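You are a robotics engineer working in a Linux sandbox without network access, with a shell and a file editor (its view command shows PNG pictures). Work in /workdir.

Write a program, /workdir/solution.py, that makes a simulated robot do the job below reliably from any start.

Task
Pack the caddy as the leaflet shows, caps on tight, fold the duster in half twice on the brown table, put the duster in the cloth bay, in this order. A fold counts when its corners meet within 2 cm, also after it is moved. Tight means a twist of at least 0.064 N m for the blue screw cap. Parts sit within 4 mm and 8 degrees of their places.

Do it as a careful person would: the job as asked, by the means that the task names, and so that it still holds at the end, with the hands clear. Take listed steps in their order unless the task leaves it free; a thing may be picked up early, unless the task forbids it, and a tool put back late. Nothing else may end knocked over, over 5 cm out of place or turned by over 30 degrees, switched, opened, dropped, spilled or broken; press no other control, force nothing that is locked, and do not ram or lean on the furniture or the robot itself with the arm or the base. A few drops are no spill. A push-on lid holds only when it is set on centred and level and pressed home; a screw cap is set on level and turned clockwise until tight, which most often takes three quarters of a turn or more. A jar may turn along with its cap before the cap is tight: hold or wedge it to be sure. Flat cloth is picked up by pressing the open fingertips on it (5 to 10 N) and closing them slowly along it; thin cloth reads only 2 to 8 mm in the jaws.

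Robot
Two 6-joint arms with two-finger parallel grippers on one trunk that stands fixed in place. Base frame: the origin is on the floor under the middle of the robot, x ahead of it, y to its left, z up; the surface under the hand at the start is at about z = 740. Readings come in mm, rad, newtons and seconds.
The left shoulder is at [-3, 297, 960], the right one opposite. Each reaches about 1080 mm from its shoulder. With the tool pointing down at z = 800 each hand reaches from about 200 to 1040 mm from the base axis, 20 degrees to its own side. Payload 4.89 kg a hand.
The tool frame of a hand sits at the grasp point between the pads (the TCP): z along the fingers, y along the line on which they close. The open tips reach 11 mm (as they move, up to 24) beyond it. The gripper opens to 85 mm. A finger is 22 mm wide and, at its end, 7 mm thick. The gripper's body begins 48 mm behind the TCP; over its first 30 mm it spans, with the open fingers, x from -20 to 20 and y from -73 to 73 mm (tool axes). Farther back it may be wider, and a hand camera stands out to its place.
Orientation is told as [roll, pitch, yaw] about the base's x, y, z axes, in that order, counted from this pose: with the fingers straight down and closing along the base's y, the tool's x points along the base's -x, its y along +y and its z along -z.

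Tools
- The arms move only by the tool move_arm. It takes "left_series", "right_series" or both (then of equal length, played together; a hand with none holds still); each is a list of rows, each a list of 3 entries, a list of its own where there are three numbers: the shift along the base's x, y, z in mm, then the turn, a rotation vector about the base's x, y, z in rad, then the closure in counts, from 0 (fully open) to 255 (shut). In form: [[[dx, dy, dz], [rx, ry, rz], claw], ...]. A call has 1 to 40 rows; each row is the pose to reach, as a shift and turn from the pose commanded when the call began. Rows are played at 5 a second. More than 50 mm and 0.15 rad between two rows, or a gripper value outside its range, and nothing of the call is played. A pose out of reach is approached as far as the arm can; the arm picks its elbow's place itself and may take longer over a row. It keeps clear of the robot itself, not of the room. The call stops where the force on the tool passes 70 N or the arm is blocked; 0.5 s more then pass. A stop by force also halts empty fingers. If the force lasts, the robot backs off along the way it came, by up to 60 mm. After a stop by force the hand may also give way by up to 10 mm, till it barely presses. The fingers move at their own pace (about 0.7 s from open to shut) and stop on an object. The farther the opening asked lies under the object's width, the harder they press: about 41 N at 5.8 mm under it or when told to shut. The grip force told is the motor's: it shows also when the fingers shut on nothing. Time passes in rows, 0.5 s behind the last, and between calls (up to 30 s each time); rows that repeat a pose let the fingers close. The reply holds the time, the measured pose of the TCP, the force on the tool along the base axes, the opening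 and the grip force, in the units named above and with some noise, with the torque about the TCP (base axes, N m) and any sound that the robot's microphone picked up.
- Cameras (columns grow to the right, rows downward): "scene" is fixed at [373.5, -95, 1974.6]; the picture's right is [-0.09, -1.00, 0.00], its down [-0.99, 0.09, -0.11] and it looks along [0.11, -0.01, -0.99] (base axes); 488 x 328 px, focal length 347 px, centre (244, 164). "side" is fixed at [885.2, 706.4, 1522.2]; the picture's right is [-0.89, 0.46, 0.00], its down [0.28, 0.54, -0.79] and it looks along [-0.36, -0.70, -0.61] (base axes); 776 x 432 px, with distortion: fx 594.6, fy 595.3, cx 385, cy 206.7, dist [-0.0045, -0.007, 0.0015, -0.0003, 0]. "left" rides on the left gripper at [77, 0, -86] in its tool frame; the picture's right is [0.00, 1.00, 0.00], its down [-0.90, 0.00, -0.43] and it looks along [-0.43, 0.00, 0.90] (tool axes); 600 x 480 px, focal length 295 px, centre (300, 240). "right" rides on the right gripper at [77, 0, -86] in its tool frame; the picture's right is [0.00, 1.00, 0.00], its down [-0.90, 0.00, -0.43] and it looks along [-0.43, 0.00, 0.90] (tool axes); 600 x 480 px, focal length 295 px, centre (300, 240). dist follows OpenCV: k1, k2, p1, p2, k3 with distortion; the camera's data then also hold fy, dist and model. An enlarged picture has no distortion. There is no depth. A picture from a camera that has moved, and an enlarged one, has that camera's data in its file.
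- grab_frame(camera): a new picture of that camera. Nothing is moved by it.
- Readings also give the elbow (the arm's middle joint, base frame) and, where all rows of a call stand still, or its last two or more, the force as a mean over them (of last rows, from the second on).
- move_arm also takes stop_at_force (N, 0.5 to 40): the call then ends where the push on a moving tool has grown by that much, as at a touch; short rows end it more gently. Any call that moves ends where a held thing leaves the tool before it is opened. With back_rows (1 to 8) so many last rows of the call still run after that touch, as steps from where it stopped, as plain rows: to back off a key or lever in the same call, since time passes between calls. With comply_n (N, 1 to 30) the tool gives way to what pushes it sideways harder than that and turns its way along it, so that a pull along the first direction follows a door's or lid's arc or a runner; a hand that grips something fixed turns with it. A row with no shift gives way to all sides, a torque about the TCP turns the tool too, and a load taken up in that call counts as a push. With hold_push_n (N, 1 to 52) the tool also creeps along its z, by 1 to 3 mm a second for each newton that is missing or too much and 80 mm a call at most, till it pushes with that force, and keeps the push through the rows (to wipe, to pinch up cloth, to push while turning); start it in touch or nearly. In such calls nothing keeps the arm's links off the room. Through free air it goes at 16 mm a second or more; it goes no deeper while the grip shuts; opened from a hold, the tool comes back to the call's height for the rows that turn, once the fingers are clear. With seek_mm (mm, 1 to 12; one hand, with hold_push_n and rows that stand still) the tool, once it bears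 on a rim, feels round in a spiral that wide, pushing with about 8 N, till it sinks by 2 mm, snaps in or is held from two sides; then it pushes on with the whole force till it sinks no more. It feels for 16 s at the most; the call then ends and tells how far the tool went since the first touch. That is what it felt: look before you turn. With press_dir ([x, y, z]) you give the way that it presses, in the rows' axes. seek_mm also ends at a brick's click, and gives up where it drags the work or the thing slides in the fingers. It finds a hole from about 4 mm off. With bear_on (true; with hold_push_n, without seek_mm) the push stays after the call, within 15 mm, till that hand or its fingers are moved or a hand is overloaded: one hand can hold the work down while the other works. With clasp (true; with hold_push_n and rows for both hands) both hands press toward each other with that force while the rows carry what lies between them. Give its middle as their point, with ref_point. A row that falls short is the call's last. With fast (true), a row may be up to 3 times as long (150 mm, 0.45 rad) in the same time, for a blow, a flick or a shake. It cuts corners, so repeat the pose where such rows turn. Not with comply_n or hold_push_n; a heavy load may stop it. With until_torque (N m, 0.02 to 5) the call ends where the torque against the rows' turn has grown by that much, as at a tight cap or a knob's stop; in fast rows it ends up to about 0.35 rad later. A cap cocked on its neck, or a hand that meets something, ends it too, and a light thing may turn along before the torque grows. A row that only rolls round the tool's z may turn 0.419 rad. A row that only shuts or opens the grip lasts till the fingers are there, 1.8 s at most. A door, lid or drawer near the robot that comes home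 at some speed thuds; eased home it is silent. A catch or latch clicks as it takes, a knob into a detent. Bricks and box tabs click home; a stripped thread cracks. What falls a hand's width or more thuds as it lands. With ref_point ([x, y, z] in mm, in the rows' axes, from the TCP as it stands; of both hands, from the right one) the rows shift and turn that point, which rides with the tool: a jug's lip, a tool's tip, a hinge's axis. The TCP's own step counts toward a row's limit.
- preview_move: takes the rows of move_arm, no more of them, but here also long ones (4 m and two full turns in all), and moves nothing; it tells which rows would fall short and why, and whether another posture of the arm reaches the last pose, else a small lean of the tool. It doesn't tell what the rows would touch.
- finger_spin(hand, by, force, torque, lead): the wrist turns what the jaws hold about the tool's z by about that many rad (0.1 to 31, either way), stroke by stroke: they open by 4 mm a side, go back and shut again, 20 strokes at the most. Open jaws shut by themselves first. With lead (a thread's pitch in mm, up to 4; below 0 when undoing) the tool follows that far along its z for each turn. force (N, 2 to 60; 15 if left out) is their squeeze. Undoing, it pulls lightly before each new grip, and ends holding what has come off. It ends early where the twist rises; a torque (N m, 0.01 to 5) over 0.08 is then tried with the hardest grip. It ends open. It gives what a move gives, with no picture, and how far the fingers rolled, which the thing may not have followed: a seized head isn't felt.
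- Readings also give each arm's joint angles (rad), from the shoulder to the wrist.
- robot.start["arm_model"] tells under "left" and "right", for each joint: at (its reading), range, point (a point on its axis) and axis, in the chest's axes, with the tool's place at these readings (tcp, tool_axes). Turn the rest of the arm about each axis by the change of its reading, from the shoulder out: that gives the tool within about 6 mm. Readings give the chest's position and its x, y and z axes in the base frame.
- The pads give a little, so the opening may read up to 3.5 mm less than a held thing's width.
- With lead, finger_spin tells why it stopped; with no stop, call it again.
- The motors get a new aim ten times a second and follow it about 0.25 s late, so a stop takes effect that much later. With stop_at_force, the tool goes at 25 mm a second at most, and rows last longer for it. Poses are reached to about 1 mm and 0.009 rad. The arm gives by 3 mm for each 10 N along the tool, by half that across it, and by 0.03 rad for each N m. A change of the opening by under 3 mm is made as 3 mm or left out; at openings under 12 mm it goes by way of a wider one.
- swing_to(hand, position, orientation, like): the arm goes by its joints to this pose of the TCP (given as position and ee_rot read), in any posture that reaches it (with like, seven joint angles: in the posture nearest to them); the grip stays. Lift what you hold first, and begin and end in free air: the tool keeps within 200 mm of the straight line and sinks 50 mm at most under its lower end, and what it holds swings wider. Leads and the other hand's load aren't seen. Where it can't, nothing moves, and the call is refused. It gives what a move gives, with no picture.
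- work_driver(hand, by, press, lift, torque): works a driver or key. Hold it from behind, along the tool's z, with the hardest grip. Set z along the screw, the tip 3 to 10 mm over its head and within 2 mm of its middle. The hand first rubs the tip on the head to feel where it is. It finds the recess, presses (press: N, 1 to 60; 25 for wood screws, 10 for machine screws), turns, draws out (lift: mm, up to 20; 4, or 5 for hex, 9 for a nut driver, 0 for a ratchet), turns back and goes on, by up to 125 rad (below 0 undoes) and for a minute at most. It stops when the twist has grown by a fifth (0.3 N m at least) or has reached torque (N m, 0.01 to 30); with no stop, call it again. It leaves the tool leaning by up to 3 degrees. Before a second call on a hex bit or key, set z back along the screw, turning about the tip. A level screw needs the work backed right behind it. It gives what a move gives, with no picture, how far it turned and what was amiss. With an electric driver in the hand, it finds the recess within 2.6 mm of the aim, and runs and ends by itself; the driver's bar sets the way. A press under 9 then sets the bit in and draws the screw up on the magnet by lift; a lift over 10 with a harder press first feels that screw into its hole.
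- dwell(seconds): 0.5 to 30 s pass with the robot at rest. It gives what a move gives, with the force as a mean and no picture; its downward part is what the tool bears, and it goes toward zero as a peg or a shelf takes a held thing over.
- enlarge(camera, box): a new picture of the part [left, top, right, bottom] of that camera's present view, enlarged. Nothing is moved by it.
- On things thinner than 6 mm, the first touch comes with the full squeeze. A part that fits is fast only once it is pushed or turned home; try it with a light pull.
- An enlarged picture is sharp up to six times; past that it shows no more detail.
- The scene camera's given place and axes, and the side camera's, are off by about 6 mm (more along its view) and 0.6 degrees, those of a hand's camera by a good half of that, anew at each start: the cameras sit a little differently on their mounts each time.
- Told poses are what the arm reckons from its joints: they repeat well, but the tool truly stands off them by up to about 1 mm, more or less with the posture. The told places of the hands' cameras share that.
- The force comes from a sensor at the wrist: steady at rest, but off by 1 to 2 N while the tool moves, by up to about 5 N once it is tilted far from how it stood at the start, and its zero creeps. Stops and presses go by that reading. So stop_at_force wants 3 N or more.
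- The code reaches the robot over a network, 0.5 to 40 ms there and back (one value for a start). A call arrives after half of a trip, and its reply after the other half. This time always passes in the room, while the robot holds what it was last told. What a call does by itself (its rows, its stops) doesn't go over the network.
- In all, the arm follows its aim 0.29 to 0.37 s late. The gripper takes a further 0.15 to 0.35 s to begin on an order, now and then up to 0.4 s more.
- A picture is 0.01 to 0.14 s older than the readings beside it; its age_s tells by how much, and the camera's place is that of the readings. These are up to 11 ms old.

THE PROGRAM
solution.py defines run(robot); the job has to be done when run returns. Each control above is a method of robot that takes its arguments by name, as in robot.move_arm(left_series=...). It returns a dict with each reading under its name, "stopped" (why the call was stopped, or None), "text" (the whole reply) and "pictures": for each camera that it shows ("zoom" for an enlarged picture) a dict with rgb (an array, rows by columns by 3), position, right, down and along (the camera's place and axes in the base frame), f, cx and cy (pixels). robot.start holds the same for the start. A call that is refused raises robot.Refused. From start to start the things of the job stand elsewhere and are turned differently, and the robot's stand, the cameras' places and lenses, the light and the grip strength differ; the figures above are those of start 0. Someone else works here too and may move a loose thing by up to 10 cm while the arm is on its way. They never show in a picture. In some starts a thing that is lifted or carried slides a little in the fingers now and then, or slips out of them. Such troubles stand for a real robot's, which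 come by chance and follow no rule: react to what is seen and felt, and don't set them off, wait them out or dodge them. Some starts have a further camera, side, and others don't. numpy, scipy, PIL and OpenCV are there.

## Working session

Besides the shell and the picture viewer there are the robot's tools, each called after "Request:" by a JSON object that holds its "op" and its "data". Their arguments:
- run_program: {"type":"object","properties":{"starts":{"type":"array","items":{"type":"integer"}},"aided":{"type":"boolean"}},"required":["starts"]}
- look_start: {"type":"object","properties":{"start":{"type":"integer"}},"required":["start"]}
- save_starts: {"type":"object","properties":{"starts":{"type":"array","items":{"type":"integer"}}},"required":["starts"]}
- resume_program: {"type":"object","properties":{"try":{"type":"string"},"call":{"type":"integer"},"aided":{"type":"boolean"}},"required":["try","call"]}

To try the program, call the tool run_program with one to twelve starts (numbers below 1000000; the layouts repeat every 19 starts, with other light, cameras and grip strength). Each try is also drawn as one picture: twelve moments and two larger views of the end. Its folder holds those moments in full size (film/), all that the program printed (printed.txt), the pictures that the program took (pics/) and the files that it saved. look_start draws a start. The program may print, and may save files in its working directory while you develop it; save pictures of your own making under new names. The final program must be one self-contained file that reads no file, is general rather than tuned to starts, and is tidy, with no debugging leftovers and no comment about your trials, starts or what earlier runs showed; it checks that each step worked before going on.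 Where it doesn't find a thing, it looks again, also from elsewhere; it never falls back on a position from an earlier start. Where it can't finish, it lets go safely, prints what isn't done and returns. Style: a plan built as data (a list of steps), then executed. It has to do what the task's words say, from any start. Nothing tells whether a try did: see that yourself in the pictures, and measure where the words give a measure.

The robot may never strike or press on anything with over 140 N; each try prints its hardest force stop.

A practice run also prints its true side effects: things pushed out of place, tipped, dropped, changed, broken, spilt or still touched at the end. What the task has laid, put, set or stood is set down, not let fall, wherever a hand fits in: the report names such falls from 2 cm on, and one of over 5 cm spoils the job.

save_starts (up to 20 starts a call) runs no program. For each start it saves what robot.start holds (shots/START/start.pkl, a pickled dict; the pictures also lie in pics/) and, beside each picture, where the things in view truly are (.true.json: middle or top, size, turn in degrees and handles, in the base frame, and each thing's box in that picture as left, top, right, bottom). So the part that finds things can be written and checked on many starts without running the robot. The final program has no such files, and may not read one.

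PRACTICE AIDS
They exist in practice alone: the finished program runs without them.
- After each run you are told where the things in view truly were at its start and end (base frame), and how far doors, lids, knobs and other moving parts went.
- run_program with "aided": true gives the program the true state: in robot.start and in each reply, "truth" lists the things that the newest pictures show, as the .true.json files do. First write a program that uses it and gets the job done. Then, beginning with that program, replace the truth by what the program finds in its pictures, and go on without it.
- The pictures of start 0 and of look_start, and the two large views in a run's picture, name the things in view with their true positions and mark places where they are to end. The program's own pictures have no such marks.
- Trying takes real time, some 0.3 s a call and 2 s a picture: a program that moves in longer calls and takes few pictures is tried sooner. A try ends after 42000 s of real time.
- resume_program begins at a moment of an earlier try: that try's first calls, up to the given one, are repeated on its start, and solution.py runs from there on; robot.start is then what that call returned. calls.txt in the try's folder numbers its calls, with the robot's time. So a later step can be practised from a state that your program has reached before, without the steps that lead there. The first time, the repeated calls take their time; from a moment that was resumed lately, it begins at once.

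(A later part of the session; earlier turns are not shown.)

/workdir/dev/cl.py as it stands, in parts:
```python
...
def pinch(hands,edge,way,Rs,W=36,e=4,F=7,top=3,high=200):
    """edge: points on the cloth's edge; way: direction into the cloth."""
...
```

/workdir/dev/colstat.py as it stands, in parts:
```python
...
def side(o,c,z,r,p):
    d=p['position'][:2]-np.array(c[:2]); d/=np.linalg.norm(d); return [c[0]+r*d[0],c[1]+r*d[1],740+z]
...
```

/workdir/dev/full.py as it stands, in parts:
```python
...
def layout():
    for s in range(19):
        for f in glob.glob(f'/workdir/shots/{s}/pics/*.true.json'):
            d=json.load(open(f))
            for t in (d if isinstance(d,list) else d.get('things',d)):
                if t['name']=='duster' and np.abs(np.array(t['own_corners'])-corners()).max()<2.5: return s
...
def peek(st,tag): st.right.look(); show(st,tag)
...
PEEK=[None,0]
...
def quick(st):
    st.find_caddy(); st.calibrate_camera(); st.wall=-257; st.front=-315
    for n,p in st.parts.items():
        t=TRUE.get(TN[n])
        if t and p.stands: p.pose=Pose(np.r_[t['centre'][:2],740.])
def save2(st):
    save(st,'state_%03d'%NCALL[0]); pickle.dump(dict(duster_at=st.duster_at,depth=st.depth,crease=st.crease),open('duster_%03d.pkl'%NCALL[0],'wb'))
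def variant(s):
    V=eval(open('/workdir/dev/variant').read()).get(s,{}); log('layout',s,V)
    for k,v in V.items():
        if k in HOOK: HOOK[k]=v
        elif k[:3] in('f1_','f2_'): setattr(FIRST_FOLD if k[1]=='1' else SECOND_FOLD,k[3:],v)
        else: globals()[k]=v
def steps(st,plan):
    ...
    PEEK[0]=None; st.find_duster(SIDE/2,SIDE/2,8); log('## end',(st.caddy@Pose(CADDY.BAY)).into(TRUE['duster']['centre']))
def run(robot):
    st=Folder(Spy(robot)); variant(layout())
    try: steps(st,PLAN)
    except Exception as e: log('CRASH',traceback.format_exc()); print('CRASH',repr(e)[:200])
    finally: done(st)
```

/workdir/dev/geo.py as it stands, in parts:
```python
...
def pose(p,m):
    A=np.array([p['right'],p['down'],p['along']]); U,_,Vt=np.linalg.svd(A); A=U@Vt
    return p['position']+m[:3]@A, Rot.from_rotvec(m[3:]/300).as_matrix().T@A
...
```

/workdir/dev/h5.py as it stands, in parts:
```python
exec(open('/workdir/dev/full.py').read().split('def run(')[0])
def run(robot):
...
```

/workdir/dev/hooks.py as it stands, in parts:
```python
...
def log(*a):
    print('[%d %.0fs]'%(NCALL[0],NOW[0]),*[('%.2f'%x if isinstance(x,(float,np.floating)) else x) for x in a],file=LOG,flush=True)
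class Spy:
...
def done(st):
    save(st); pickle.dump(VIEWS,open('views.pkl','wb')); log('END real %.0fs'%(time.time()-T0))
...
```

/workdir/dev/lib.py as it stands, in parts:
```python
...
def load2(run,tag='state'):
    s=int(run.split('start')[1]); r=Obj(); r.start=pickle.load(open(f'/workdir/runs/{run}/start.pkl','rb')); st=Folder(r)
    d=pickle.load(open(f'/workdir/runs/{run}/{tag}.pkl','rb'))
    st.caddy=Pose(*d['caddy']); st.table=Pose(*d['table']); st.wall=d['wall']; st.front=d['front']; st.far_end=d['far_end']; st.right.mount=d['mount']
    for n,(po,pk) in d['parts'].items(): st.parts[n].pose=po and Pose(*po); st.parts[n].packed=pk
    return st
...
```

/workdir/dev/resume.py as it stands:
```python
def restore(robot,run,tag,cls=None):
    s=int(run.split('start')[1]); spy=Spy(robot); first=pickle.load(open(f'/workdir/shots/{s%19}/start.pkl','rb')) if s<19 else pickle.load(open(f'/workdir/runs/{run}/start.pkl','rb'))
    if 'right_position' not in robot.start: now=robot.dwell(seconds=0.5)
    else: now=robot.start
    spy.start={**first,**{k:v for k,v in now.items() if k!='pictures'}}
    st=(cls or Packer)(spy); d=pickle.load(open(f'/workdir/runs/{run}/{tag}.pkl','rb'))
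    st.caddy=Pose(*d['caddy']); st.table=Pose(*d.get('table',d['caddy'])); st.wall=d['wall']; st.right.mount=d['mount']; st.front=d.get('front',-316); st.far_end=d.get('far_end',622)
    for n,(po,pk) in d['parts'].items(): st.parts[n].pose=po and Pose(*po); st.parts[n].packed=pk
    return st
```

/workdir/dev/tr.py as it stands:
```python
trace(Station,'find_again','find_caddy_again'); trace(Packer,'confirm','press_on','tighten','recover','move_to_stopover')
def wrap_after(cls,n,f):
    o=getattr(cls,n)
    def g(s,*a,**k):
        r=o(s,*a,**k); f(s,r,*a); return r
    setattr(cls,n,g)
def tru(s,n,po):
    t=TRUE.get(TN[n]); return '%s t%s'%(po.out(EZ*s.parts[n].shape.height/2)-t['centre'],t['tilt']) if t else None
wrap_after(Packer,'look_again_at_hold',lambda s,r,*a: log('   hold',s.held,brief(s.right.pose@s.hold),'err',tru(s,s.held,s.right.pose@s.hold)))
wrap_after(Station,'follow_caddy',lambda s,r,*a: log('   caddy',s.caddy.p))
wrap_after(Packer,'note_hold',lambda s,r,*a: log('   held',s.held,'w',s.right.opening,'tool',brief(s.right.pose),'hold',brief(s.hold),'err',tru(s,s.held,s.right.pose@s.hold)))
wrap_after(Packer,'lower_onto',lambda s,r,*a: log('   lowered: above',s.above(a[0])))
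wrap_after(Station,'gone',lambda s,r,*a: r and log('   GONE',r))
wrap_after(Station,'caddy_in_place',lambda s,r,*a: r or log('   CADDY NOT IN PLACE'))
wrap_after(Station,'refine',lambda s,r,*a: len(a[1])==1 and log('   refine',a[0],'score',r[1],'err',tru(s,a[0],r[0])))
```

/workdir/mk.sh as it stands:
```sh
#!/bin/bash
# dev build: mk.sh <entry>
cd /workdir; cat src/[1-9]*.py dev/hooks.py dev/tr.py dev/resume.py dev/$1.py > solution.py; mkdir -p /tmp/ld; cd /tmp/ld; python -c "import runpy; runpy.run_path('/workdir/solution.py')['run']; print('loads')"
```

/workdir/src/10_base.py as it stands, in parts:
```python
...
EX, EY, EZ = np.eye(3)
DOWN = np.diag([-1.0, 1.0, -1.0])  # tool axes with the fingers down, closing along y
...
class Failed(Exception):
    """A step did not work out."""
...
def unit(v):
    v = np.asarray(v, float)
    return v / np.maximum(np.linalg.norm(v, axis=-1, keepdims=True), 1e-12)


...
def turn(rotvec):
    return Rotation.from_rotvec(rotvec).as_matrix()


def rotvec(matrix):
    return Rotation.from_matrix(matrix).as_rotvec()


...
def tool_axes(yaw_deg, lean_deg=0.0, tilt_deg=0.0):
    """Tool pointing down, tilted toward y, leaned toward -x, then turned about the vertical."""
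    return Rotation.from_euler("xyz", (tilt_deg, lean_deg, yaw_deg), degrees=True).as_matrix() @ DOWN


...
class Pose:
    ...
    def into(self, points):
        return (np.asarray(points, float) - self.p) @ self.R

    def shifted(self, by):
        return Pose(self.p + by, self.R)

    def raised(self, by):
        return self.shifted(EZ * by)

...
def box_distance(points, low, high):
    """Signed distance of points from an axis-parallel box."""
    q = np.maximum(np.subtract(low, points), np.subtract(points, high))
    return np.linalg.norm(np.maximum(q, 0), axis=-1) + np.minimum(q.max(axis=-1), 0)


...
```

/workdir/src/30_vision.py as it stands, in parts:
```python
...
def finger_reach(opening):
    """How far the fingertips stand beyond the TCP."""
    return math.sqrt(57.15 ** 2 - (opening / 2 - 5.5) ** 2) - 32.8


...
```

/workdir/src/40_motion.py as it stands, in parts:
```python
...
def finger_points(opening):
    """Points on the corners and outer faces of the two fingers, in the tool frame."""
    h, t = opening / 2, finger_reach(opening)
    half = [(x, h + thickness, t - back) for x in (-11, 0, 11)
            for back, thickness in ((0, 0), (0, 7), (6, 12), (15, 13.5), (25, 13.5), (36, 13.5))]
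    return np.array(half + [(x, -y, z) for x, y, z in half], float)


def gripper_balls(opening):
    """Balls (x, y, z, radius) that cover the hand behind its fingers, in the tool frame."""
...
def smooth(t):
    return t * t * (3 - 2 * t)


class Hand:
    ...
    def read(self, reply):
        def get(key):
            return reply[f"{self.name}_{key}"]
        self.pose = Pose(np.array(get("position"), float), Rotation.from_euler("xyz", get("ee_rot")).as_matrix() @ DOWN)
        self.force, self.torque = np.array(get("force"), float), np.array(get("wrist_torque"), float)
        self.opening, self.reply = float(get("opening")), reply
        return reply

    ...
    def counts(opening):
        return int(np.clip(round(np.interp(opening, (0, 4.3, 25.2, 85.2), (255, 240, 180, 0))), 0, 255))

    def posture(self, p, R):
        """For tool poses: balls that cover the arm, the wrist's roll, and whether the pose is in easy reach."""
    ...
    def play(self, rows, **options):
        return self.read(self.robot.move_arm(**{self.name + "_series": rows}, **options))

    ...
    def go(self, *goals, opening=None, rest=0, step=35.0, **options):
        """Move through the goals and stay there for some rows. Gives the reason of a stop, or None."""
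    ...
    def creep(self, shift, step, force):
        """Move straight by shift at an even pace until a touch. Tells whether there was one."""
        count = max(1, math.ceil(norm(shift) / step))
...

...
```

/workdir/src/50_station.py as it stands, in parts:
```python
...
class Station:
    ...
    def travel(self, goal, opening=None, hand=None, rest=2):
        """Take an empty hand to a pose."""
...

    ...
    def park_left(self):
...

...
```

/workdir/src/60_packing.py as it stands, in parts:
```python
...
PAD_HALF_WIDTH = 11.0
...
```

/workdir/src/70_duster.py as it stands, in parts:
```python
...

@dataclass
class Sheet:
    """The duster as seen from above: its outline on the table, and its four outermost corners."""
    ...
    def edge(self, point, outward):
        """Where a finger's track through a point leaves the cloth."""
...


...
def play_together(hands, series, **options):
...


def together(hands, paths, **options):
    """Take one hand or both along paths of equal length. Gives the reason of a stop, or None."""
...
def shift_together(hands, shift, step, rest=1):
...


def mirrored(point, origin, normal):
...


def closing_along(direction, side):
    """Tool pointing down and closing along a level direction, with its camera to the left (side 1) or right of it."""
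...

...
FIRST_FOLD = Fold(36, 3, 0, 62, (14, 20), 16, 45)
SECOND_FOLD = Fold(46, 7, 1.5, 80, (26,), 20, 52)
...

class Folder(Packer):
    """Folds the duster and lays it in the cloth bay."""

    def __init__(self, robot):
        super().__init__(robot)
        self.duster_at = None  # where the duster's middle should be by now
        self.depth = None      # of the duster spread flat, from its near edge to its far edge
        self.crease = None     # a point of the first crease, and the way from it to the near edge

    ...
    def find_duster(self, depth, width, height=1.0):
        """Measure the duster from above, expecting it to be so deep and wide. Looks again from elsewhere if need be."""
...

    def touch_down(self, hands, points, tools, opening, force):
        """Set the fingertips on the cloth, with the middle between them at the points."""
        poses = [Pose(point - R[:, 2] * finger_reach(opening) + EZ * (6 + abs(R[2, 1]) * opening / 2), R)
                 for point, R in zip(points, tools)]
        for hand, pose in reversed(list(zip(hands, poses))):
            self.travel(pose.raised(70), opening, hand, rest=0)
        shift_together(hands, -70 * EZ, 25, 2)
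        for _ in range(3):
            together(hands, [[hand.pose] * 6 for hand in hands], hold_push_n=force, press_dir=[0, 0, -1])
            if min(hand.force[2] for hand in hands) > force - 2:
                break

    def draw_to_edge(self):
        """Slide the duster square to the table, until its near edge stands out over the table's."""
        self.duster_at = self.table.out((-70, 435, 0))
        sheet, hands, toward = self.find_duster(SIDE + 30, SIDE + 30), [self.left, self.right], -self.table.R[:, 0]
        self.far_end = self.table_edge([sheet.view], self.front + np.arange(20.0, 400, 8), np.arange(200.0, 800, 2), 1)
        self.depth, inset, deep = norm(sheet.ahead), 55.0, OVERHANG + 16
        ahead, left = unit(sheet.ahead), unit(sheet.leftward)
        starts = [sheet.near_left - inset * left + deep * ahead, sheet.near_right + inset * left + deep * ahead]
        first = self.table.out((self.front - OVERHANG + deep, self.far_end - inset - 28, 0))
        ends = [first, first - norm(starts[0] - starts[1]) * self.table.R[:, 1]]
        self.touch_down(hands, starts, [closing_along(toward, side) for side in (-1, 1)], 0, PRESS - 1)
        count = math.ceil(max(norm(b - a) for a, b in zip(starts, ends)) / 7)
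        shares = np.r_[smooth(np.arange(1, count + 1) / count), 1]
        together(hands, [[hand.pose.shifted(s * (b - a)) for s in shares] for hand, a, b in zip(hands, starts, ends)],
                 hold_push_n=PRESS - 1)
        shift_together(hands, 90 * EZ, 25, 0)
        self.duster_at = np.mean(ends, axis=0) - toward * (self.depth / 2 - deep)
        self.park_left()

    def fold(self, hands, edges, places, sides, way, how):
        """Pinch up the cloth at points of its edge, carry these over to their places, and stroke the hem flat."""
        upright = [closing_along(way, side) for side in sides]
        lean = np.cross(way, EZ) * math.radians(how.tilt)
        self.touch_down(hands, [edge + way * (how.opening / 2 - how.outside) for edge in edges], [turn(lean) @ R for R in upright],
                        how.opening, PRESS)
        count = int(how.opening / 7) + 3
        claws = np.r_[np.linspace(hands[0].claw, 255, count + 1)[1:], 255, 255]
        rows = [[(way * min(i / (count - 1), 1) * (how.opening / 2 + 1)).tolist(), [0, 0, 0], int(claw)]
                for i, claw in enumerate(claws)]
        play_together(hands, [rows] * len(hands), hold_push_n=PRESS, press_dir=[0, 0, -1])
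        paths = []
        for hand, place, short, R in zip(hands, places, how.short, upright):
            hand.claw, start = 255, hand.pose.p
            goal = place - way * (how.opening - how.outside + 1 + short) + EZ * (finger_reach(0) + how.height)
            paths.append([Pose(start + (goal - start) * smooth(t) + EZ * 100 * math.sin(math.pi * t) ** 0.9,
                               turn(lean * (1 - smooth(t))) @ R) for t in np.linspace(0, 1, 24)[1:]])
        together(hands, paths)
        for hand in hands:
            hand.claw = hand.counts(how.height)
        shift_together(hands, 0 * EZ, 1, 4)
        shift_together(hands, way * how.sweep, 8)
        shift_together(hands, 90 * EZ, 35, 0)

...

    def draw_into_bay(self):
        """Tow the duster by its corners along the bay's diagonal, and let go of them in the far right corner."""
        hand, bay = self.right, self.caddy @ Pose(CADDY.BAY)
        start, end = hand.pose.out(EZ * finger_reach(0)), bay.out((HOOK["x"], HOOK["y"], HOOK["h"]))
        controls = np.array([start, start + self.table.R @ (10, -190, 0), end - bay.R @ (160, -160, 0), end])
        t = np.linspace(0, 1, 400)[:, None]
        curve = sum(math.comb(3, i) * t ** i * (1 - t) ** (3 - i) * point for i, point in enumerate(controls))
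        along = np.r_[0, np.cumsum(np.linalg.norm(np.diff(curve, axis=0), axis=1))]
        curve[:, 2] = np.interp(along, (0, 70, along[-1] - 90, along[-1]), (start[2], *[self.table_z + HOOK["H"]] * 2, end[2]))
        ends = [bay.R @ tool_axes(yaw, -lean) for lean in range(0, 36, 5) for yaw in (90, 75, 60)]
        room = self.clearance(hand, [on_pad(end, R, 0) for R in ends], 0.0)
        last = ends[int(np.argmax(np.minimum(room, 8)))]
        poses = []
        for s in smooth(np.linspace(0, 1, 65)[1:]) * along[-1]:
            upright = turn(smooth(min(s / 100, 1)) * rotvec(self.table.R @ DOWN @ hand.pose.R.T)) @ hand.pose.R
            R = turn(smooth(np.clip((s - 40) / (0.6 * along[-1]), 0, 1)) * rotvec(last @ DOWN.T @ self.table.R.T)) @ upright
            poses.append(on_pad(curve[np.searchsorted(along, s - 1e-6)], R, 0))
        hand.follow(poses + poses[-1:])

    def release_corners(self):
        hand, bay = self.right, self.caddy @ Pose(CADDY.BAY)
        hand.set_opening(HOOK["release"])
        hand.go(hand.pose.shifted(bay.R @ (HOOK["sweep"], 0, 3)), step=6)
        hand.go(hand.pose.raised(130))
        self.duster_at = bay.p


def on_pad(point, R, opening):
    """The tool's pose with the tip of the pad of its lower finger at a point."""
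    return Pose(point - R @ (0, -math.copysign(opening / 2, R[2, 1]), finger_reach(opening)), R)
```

```bash
cd /workdir && python - <<'E'
s=open('src/70_duster.py').read()
a=s.index('@dataclass\nclass Fold:'); b=s.index('class Folder(')
s=s[:a]+'''def on_pad(point, R, opening):
    """The tool's pose with the tip of the pad of its lower finger at a point."""
    return Pose(point - R @ (0, -math.copysign(opening / 2, R[2, 1]), finger_reach(opening)), R)


def fingertips(hand):
    return hand.pose.out(EZ * finger_reach(hand.opening))


@dataclass
class Pinch:
    """How the hem of a flat cloth is pinched up."""
    opening: float  # of the jaws as they are set on the cloth
    outside: float  # the outer finger is set this far beyond the hem
    tilt: float     # degrees by which the tool leans, so that the outer finger bears on the table
    inset: float    # from the end of the hem to the pinch


@dataclass
class Lay:
    """How a hand lays down the piece of hem that it holds."""
    short: float       # it stops this far short of the hem's place, as the hem springs out
    height: float      # of the fingertips as they let go
    opening: float     # of the jaws then
    rise: float = 0.0  # of the hand while it moves on to stroke the hem flat


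FIRST_PINCH, FIRST_LAYS = Pinch(36, 3, 0, 62), (Lay(48, 16, 16), Lay(54, 16, 16))
SECOND_PINCH, SECOND_LAYS = Pinch(46, 7, 1.5, 28), (Lay(15, 14, 46, 18), Lay(55, 18, 18))
SIDE = 323.0     # of the duster
PRESS = 7.0      # of the fingertips on the cloth
OVERHANG = 18.0  # the duster's near edge is slid this far over the table's, so that a finger gets under its corners
HOOK = dict(depth=16.0, over=22, top=8, push=4, H=70.0, h=14.0, release=36, sweep=10, x=42, y=-68, du=(3, 6), lean=14)


'''+s[b:]
a=s.index('    def touch_down('); b=s.index('    def draw_to_edge(')
s=s[:a]+'''    def touch_down(self, hands, points, tools, opening, force):
        """Set the fingertips on the cloth, with the middle between them at the points."""
        for hand, point, R in reversed(list(zip(hands, points, tools))):
            gap = 6 + abs(R[2, 1]) * opening / 2 + abs(R[2, 0]) * PAD_HALF_WIDTH
            self.travel(Pose(point - R[:, 2] * finger_reach(opening) + EZ * (gap + 70), R), opening, hand, rest=0)
        shift_together(hands, -70 * EZ, 25, 2)
        for _ in range(3):
            together(hands, [[hand.pose] * 6 for hand in hands], hold_push_n=force, press_dir=[0, 0, -1])
            if min(hand.force[2] for hand in hands) > force - 2:
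                break

'''+s[b:]
a=s.index('    def fold(self'); b=s.index('    def draw_into_bay(')
s=s[:a]+'''    def pinch(self, hands, edges, tools, way, how):
        """Pinch up the cloth at points of its edge. The inner finger stays put while the outer one pushes the hem in."""
        tilt = turn(np.cross(way, EZ) * math.radians(how.tilt))
        points = [edge + way * (how.opening / 2 - how.outside) for edge in edges]
        self.touch_down(hands, points, [tilt @ R for R in tools], how.opening, PRESS)
        count = int(how.opening / 7) + 3
        claws = np.r_[np.linspace(hands[0].claw, 255, count + 1)[1:], 255, 255]
        rows = [[(way * min(i / (count - 1), 1) * (how.opening / 2 + 1)).tolist(), [0, 0, 0], int(claw)]
                for i, claw in enumerate(claws)]
        play_together(hands, [rows] * len(hands), hold_push_n=PRESS, press_dir=[0, 0, -1])
        for hand in hands:
            hand.claw = 255

    def lay_over(self, places, tools, way, lays, stroke):
        """Carry the hem that both hands hold over to its places, let go, and stroke it flat."""
        hands, paths = [self.left, self.right], []
        for hand, place, R, lay in zip(hands, places, tools, lays):
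            start, goal, twist = fingertips(hand), place - way * lay.short + EZ * lay.height, rotvec(R @ hand.pose.R.T)
            paths.append([on_pad(start + (goal - start) * smooth(t) + EZ * 100 * math.sin(math.pi * t) ** 0.9,
                                 turn(twist * smooth(t)) @ hand.pose.R, 0) for t in np.linspace(0, 1, 24)[1:]])
        together(hands, paths)
        for hand, lay in zip(hands, lays):
            hand.claw = hand.counts(lay.opening)
        shift_together(hands, 0 * EZ, 1, 4)
        shares = np.r_[smooth(np.linspace(0, 1, 11)[1:]), 1]
        together(hands, [[hand.pose.shifted(s * (way * stroke + EZ * lay.rise)) for s in shares] for hand, lay in zip(hands, lays)])
        shift_together(hands, 90 * EZ, 35, 0)

    def first_fold(self):
        """Fold the far half onto the near half."""
        sheet = self.find_duster(SIDE, SIDE)
        across = unit(sheet.far_left - sheet.far_right)
        way, inset = np.cross(EZ, across), FIRST_PINCH.inset
        edges = [sheet.edge(point, -way) for point in (sheet.far_left - inset * across, sheet.far_right + inset * across)]
        self.crease = (sheet.far_left + sheet.far_right + way * self.depth) / 2, way
        tools = [closing_along(way, side) for side in (-1, 1)]
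        self.pinch([self.left, self.right], edges, tools, way, FIRST_PINCH)
        self.lay_over([mirrored(edge, *self.crease) for edge in edges], tools, way, FIRST_LAYS, 45)
        self.duster_at = self.crease[0] + way * self.depth / 4
        self.park_left()

    def hook_poses(self, hand, hem):
        """Tool axes, opening, and the way of the lower fingertip under a near corner, from the hand's own side."""
        options, depth, inward = [], HOOK["depth"], hand.inward
        for tilt, yaw, lean in itertools.product(range(30, 51, 5), (-20, -10, 0, 5, 10), (0, 5, 10, 15, 25)):
            R = self.table.R @ tool_axes(inward * yaw, lean, inward * tilt)
            opening = min(85.0, (depth + HOOK["over"]) / abs(R[2, 1]))
            shape, balls = on_pad(np.zeros(3), self.table.R.T @ R, opening), gripper_balls(opening)
            points = np.vstack([np.c_[finger_points(opening), np.zeros(30 + 6)], balls])
            for out in range(10, 22):
                slab = box_distance(shape.out(points[:, :3]), (out, -999, -999), (999, 999, depth)) - points[:, 3]
                if slab.min() > 1.5:
                    under, held = depth * math.tan(math.radians(tilt)) + 2, depth / math.cos(math.radians(tilt)) + HOOK["push"]
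                    tips = self.table.out([(self.front - out, hem + inward * v, z) for v, z in (
                        (-18, 50), (-18, -depth), (under, -depth), (held, HOOK["top"] + 0.3 * lean))])
                    options.append((tilt - 2 * out - 1.5 * lean - 0.1 * abs(yaw), R, opening, tips))
                    break
        for _, R, opening, tips in sorted(options, key=lambda option: -option[0]):
            poses = [on_pad(tip, R, opening) for tip in tips] + [on_pad(tips[-1], R, 4)]
            if hand.posture(np.array([pose.p for pose in poses]), np.array([R] * len(poses)))[2].all():
                return R, opening, tips
        raise Failed("the hand cannot get under the duster")

    def hook(self, hand, sheet):
        """Put one finger under the near corner on the hand's side, where it overhangs, and shut the other on it."""
        outline = self.table.into(sheet.outline)
        hem = hand.inward * (hand.inward * outline[outline[:, 0] < self.front + 5, 1]).min()
        R, opening, tips = self.hook_poses(hand, hem)
        poses = [on_pad(tip, R, opening) for tip in tips]
        self.travel(poses[0], opening, hand, rest=0)
        hand.go(poses[1].raised(HOOK["depth"] + 8), step=20)
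        hand.creep(poses[1].p - hand.pose.p, 4, 8)
        hand.go(*poses[1:3], step=8)
        hand.go(poses[3], step=6, rest=1)
        openings = np.r_[np.linspace(opening, 0, 9)[1:], 0, 0]
        hand.play([hand.rows([on_pad(tips[-1], R, max(w, 4))])[0][:2] + [hand.counts(w)] for w in openings])
        hand.claw = 255

    def second_fold(self):
        """Fold the left half onto the right half, holding its corners by their faces and its creased end in a pinch."""
        (crease, toward), before = self.crease, self.find_duster(SIDE / 2, SIDE, 4)
        way = np.cross(EZ, toward)
        self.hook(self.left, before)
        sheet, held = self.find_duster(SIDE / 2, SIDE, 4), fingertips(self.left) * (1, 1, 0) + EZ * self.table_z
        flat = held - toward * 28  # the cloth lies flat on the table here, and the hook may have shifted it
        middle = sheet.edge(flat, way) + (before.edge(flat, -way) - before.edge(flat, way)) / 2 + toward * 28
        far = crease + toward * SECOND_PINCH.inset
        places = [mirrored(held, middle, unit(before.near_right - before.near_left)), sheet.edge(far, way)]
        places = [place - toward * du for place, du in zip(places, HOOK["du"])]
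        near_lean = 5 if self.left.posture(places[0] + EZ * 38, self.table.R @ tool_axes(0, -10))[2] else 0
        tools = [turn(way * math.radians(lean)) @ closing_along(way, side) for side, lean in ((-1, near_lean), (1, -HOOK["lean"]))]
        self.pinch([self.right], [sheet.edge(far, -way)], tools[1:], way, SECOND_PINCH)
        self.lay_over(places, tools, way, SECOND_LAYS, 50)
        self.duster_at = (sheet.middle + np.mean(places, axis=0)) / 2
        self.left.go(self.left.pose.shifted(-way * 100))
        self.park_left()

    def grip_corners(self):
        self.hook(self.right, self.find_duster(SIDE / 2, SIDE / 2, 4))

'''+s[b:]
s=s[:s.rindex('\n\ndef on_pad(')]
s=s.replace('hand.go(hand.pose.shifted(bay.R @ (HOOK["sweep"], 0, 3)), step=6)','hand.go(hand.pose.shifted(bay.R @ (HOOK["sweep"], 0, 25)), step=6)')
open('src/70_duster.py','w').write(s)
E
cat > dev/f4.py <<'E'
exec(open('/workdir/dev/full.py').read().split('def run(')[0])
def run(robot):
    st=Folder(Spy(robot)); variant(layout())
    try:
        quick(st); st.draw_to_edge(); st.first_fold(); save2(st); st.second_fold(); save2(st); st.grip_corners(); PEEK[0]=None
        st.right.go(st.right.pose.shifted(np.array([30,-40,60.]))); peek(st,'lifted')
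    except Exception as e: log('CRASH',traceback.format_exc()); print('CRASH',repr(e)[:200])
    finally: done(st)
E
python - <<'E'
s=open('/workdir/dev/full.py').read()
s=s.replace("        elif k[:3] in('f1_','f2_'): setattr(FIRST_FOLD if k[1]=='1' else SECOND_FOLD,k[3:],v)\n","")
open('/workdir/dev/full.py','w').write(s)
E
cat > tools/f4.sh <<'E'
#!/bin/bash
cd /workdir; for r in runs/$1_*; do echo "== $r $(grep -h '] layout' $r/log.txt | cut -d' ' -f4-)"; grep -h "CRASH\|FAILED\|out of reach" $r/log.txt | cut -c1-200; grep -h '## \|\] hook' $r/log.txt | tail -n +${2:-3} | sed 's/.*## //; s/.*\] hook/hook/; s/, /,/g; s/  */ /g'; done
E
chmod +x tools/f4.sh; echo '{}' > dev/variant; ./mk.sh f4
cat > /tmp/t.py <<'E'
exec(open('/workdir/dev/lib.py').read())
for run in sorted(glob.glob('/workdir/runs/039_*')):
    run=run.split('/')[-1]; st=load2(run)
    for h,v in ((st.left,600),(st.right,277)):
        R,op,tips=st.hook_poses(h,v); print(run,h.name,st.caddy.p[:2].round(),Rotation.from_matrix(st.table.R.T@R@DOWN).as_euler('xyz',degrees=True).round(),round(op),st.table.into(tips[-1]))
    print('   lean',st.left.posture(st.table.out((-328,305,38)), st.table.R @ tool_axes(0, -10))[2])
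E
python /tmp/t.py
```

```text
loads
039_start0 left [ 708. -360.] [-40.   0.  10.] 59 [-328.    575.11    8.  ]
039_start0 right [ 708. -360.] [ 50.  -0. -10.] 50 [-328.    305.89    8.  ]
   lean True
039_start1 left [ 658. -360.] [-35.   0. -10.] 66 [-332.    576.47    8.  ]
039_start1 right [ 658. -360.] [ 40.   0. -10.] 59 [-328.    301.89    8.  ]
   lean True
039_start10 left [ 608. -461.] [-30.   5.   0.] 76 [-329.    577.52    9.5 ]
039_start10 right [ 608. -461.] [35. 10.  5.] 67 [-332.    300.53   11.  ]
   lean True
039_start12 left [ 759. -510.] [-50.   0.  20.] 50 [-327.    571.11    8.  ]
039_start12 right [ 759. -510.] [ 50.   0. -20.] 50 [-327.    305.89    8.  ]
   lean True
039_start2 left [ 608. -359.] [-30.  15.   0.] 79 [-331.    577.52   12.5 ]
039_start2 right [ 608. -359.] [35.  0.  0.] 66 [-328.    300.53    8.  ]
   lean True
039_start3 left [ 759. -409.] [-50.   0.  20.] 50 [-327.    571.11    8.  ]
039_start3 right [ 759. -409.] [ 50.   0. -20.] 50 [-327.    305.89    8.  ]
   lean True
039_start4 left [ 758. -358.] [-50.   0.  20.] 50 [-327.    571.11    8.  ]
039_start4 right [ 758. -358.] [ 50.   0. -20.] 50 [-327.    305.89    8.  ]
   lean True
039_start9 left [ 759. -410.] [-50.   0.  20.] 50 [-327.    571.11    8.  ]
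039_start9 right [ 759. -410.] [ 50.   0. -20.] 50 [-327.    305.89    8.  ]
   lean True
```

```bash
cd /workdir && python - <<'E'
s=open('src/70_duster.py').read()
s=s.replace("        near_lean = 5 if self.left.posture(places[0] + EZ * 38, self.table.R @ tool_axes(0, -10))[2] else 0\n","").replace("((-1, near_lean), (1, -HOOK","((-1, 5), (1, -HOOK")
open('src/70_duster.py','w').write(s)
E
./mk.sh f4
```

```text
loads
```

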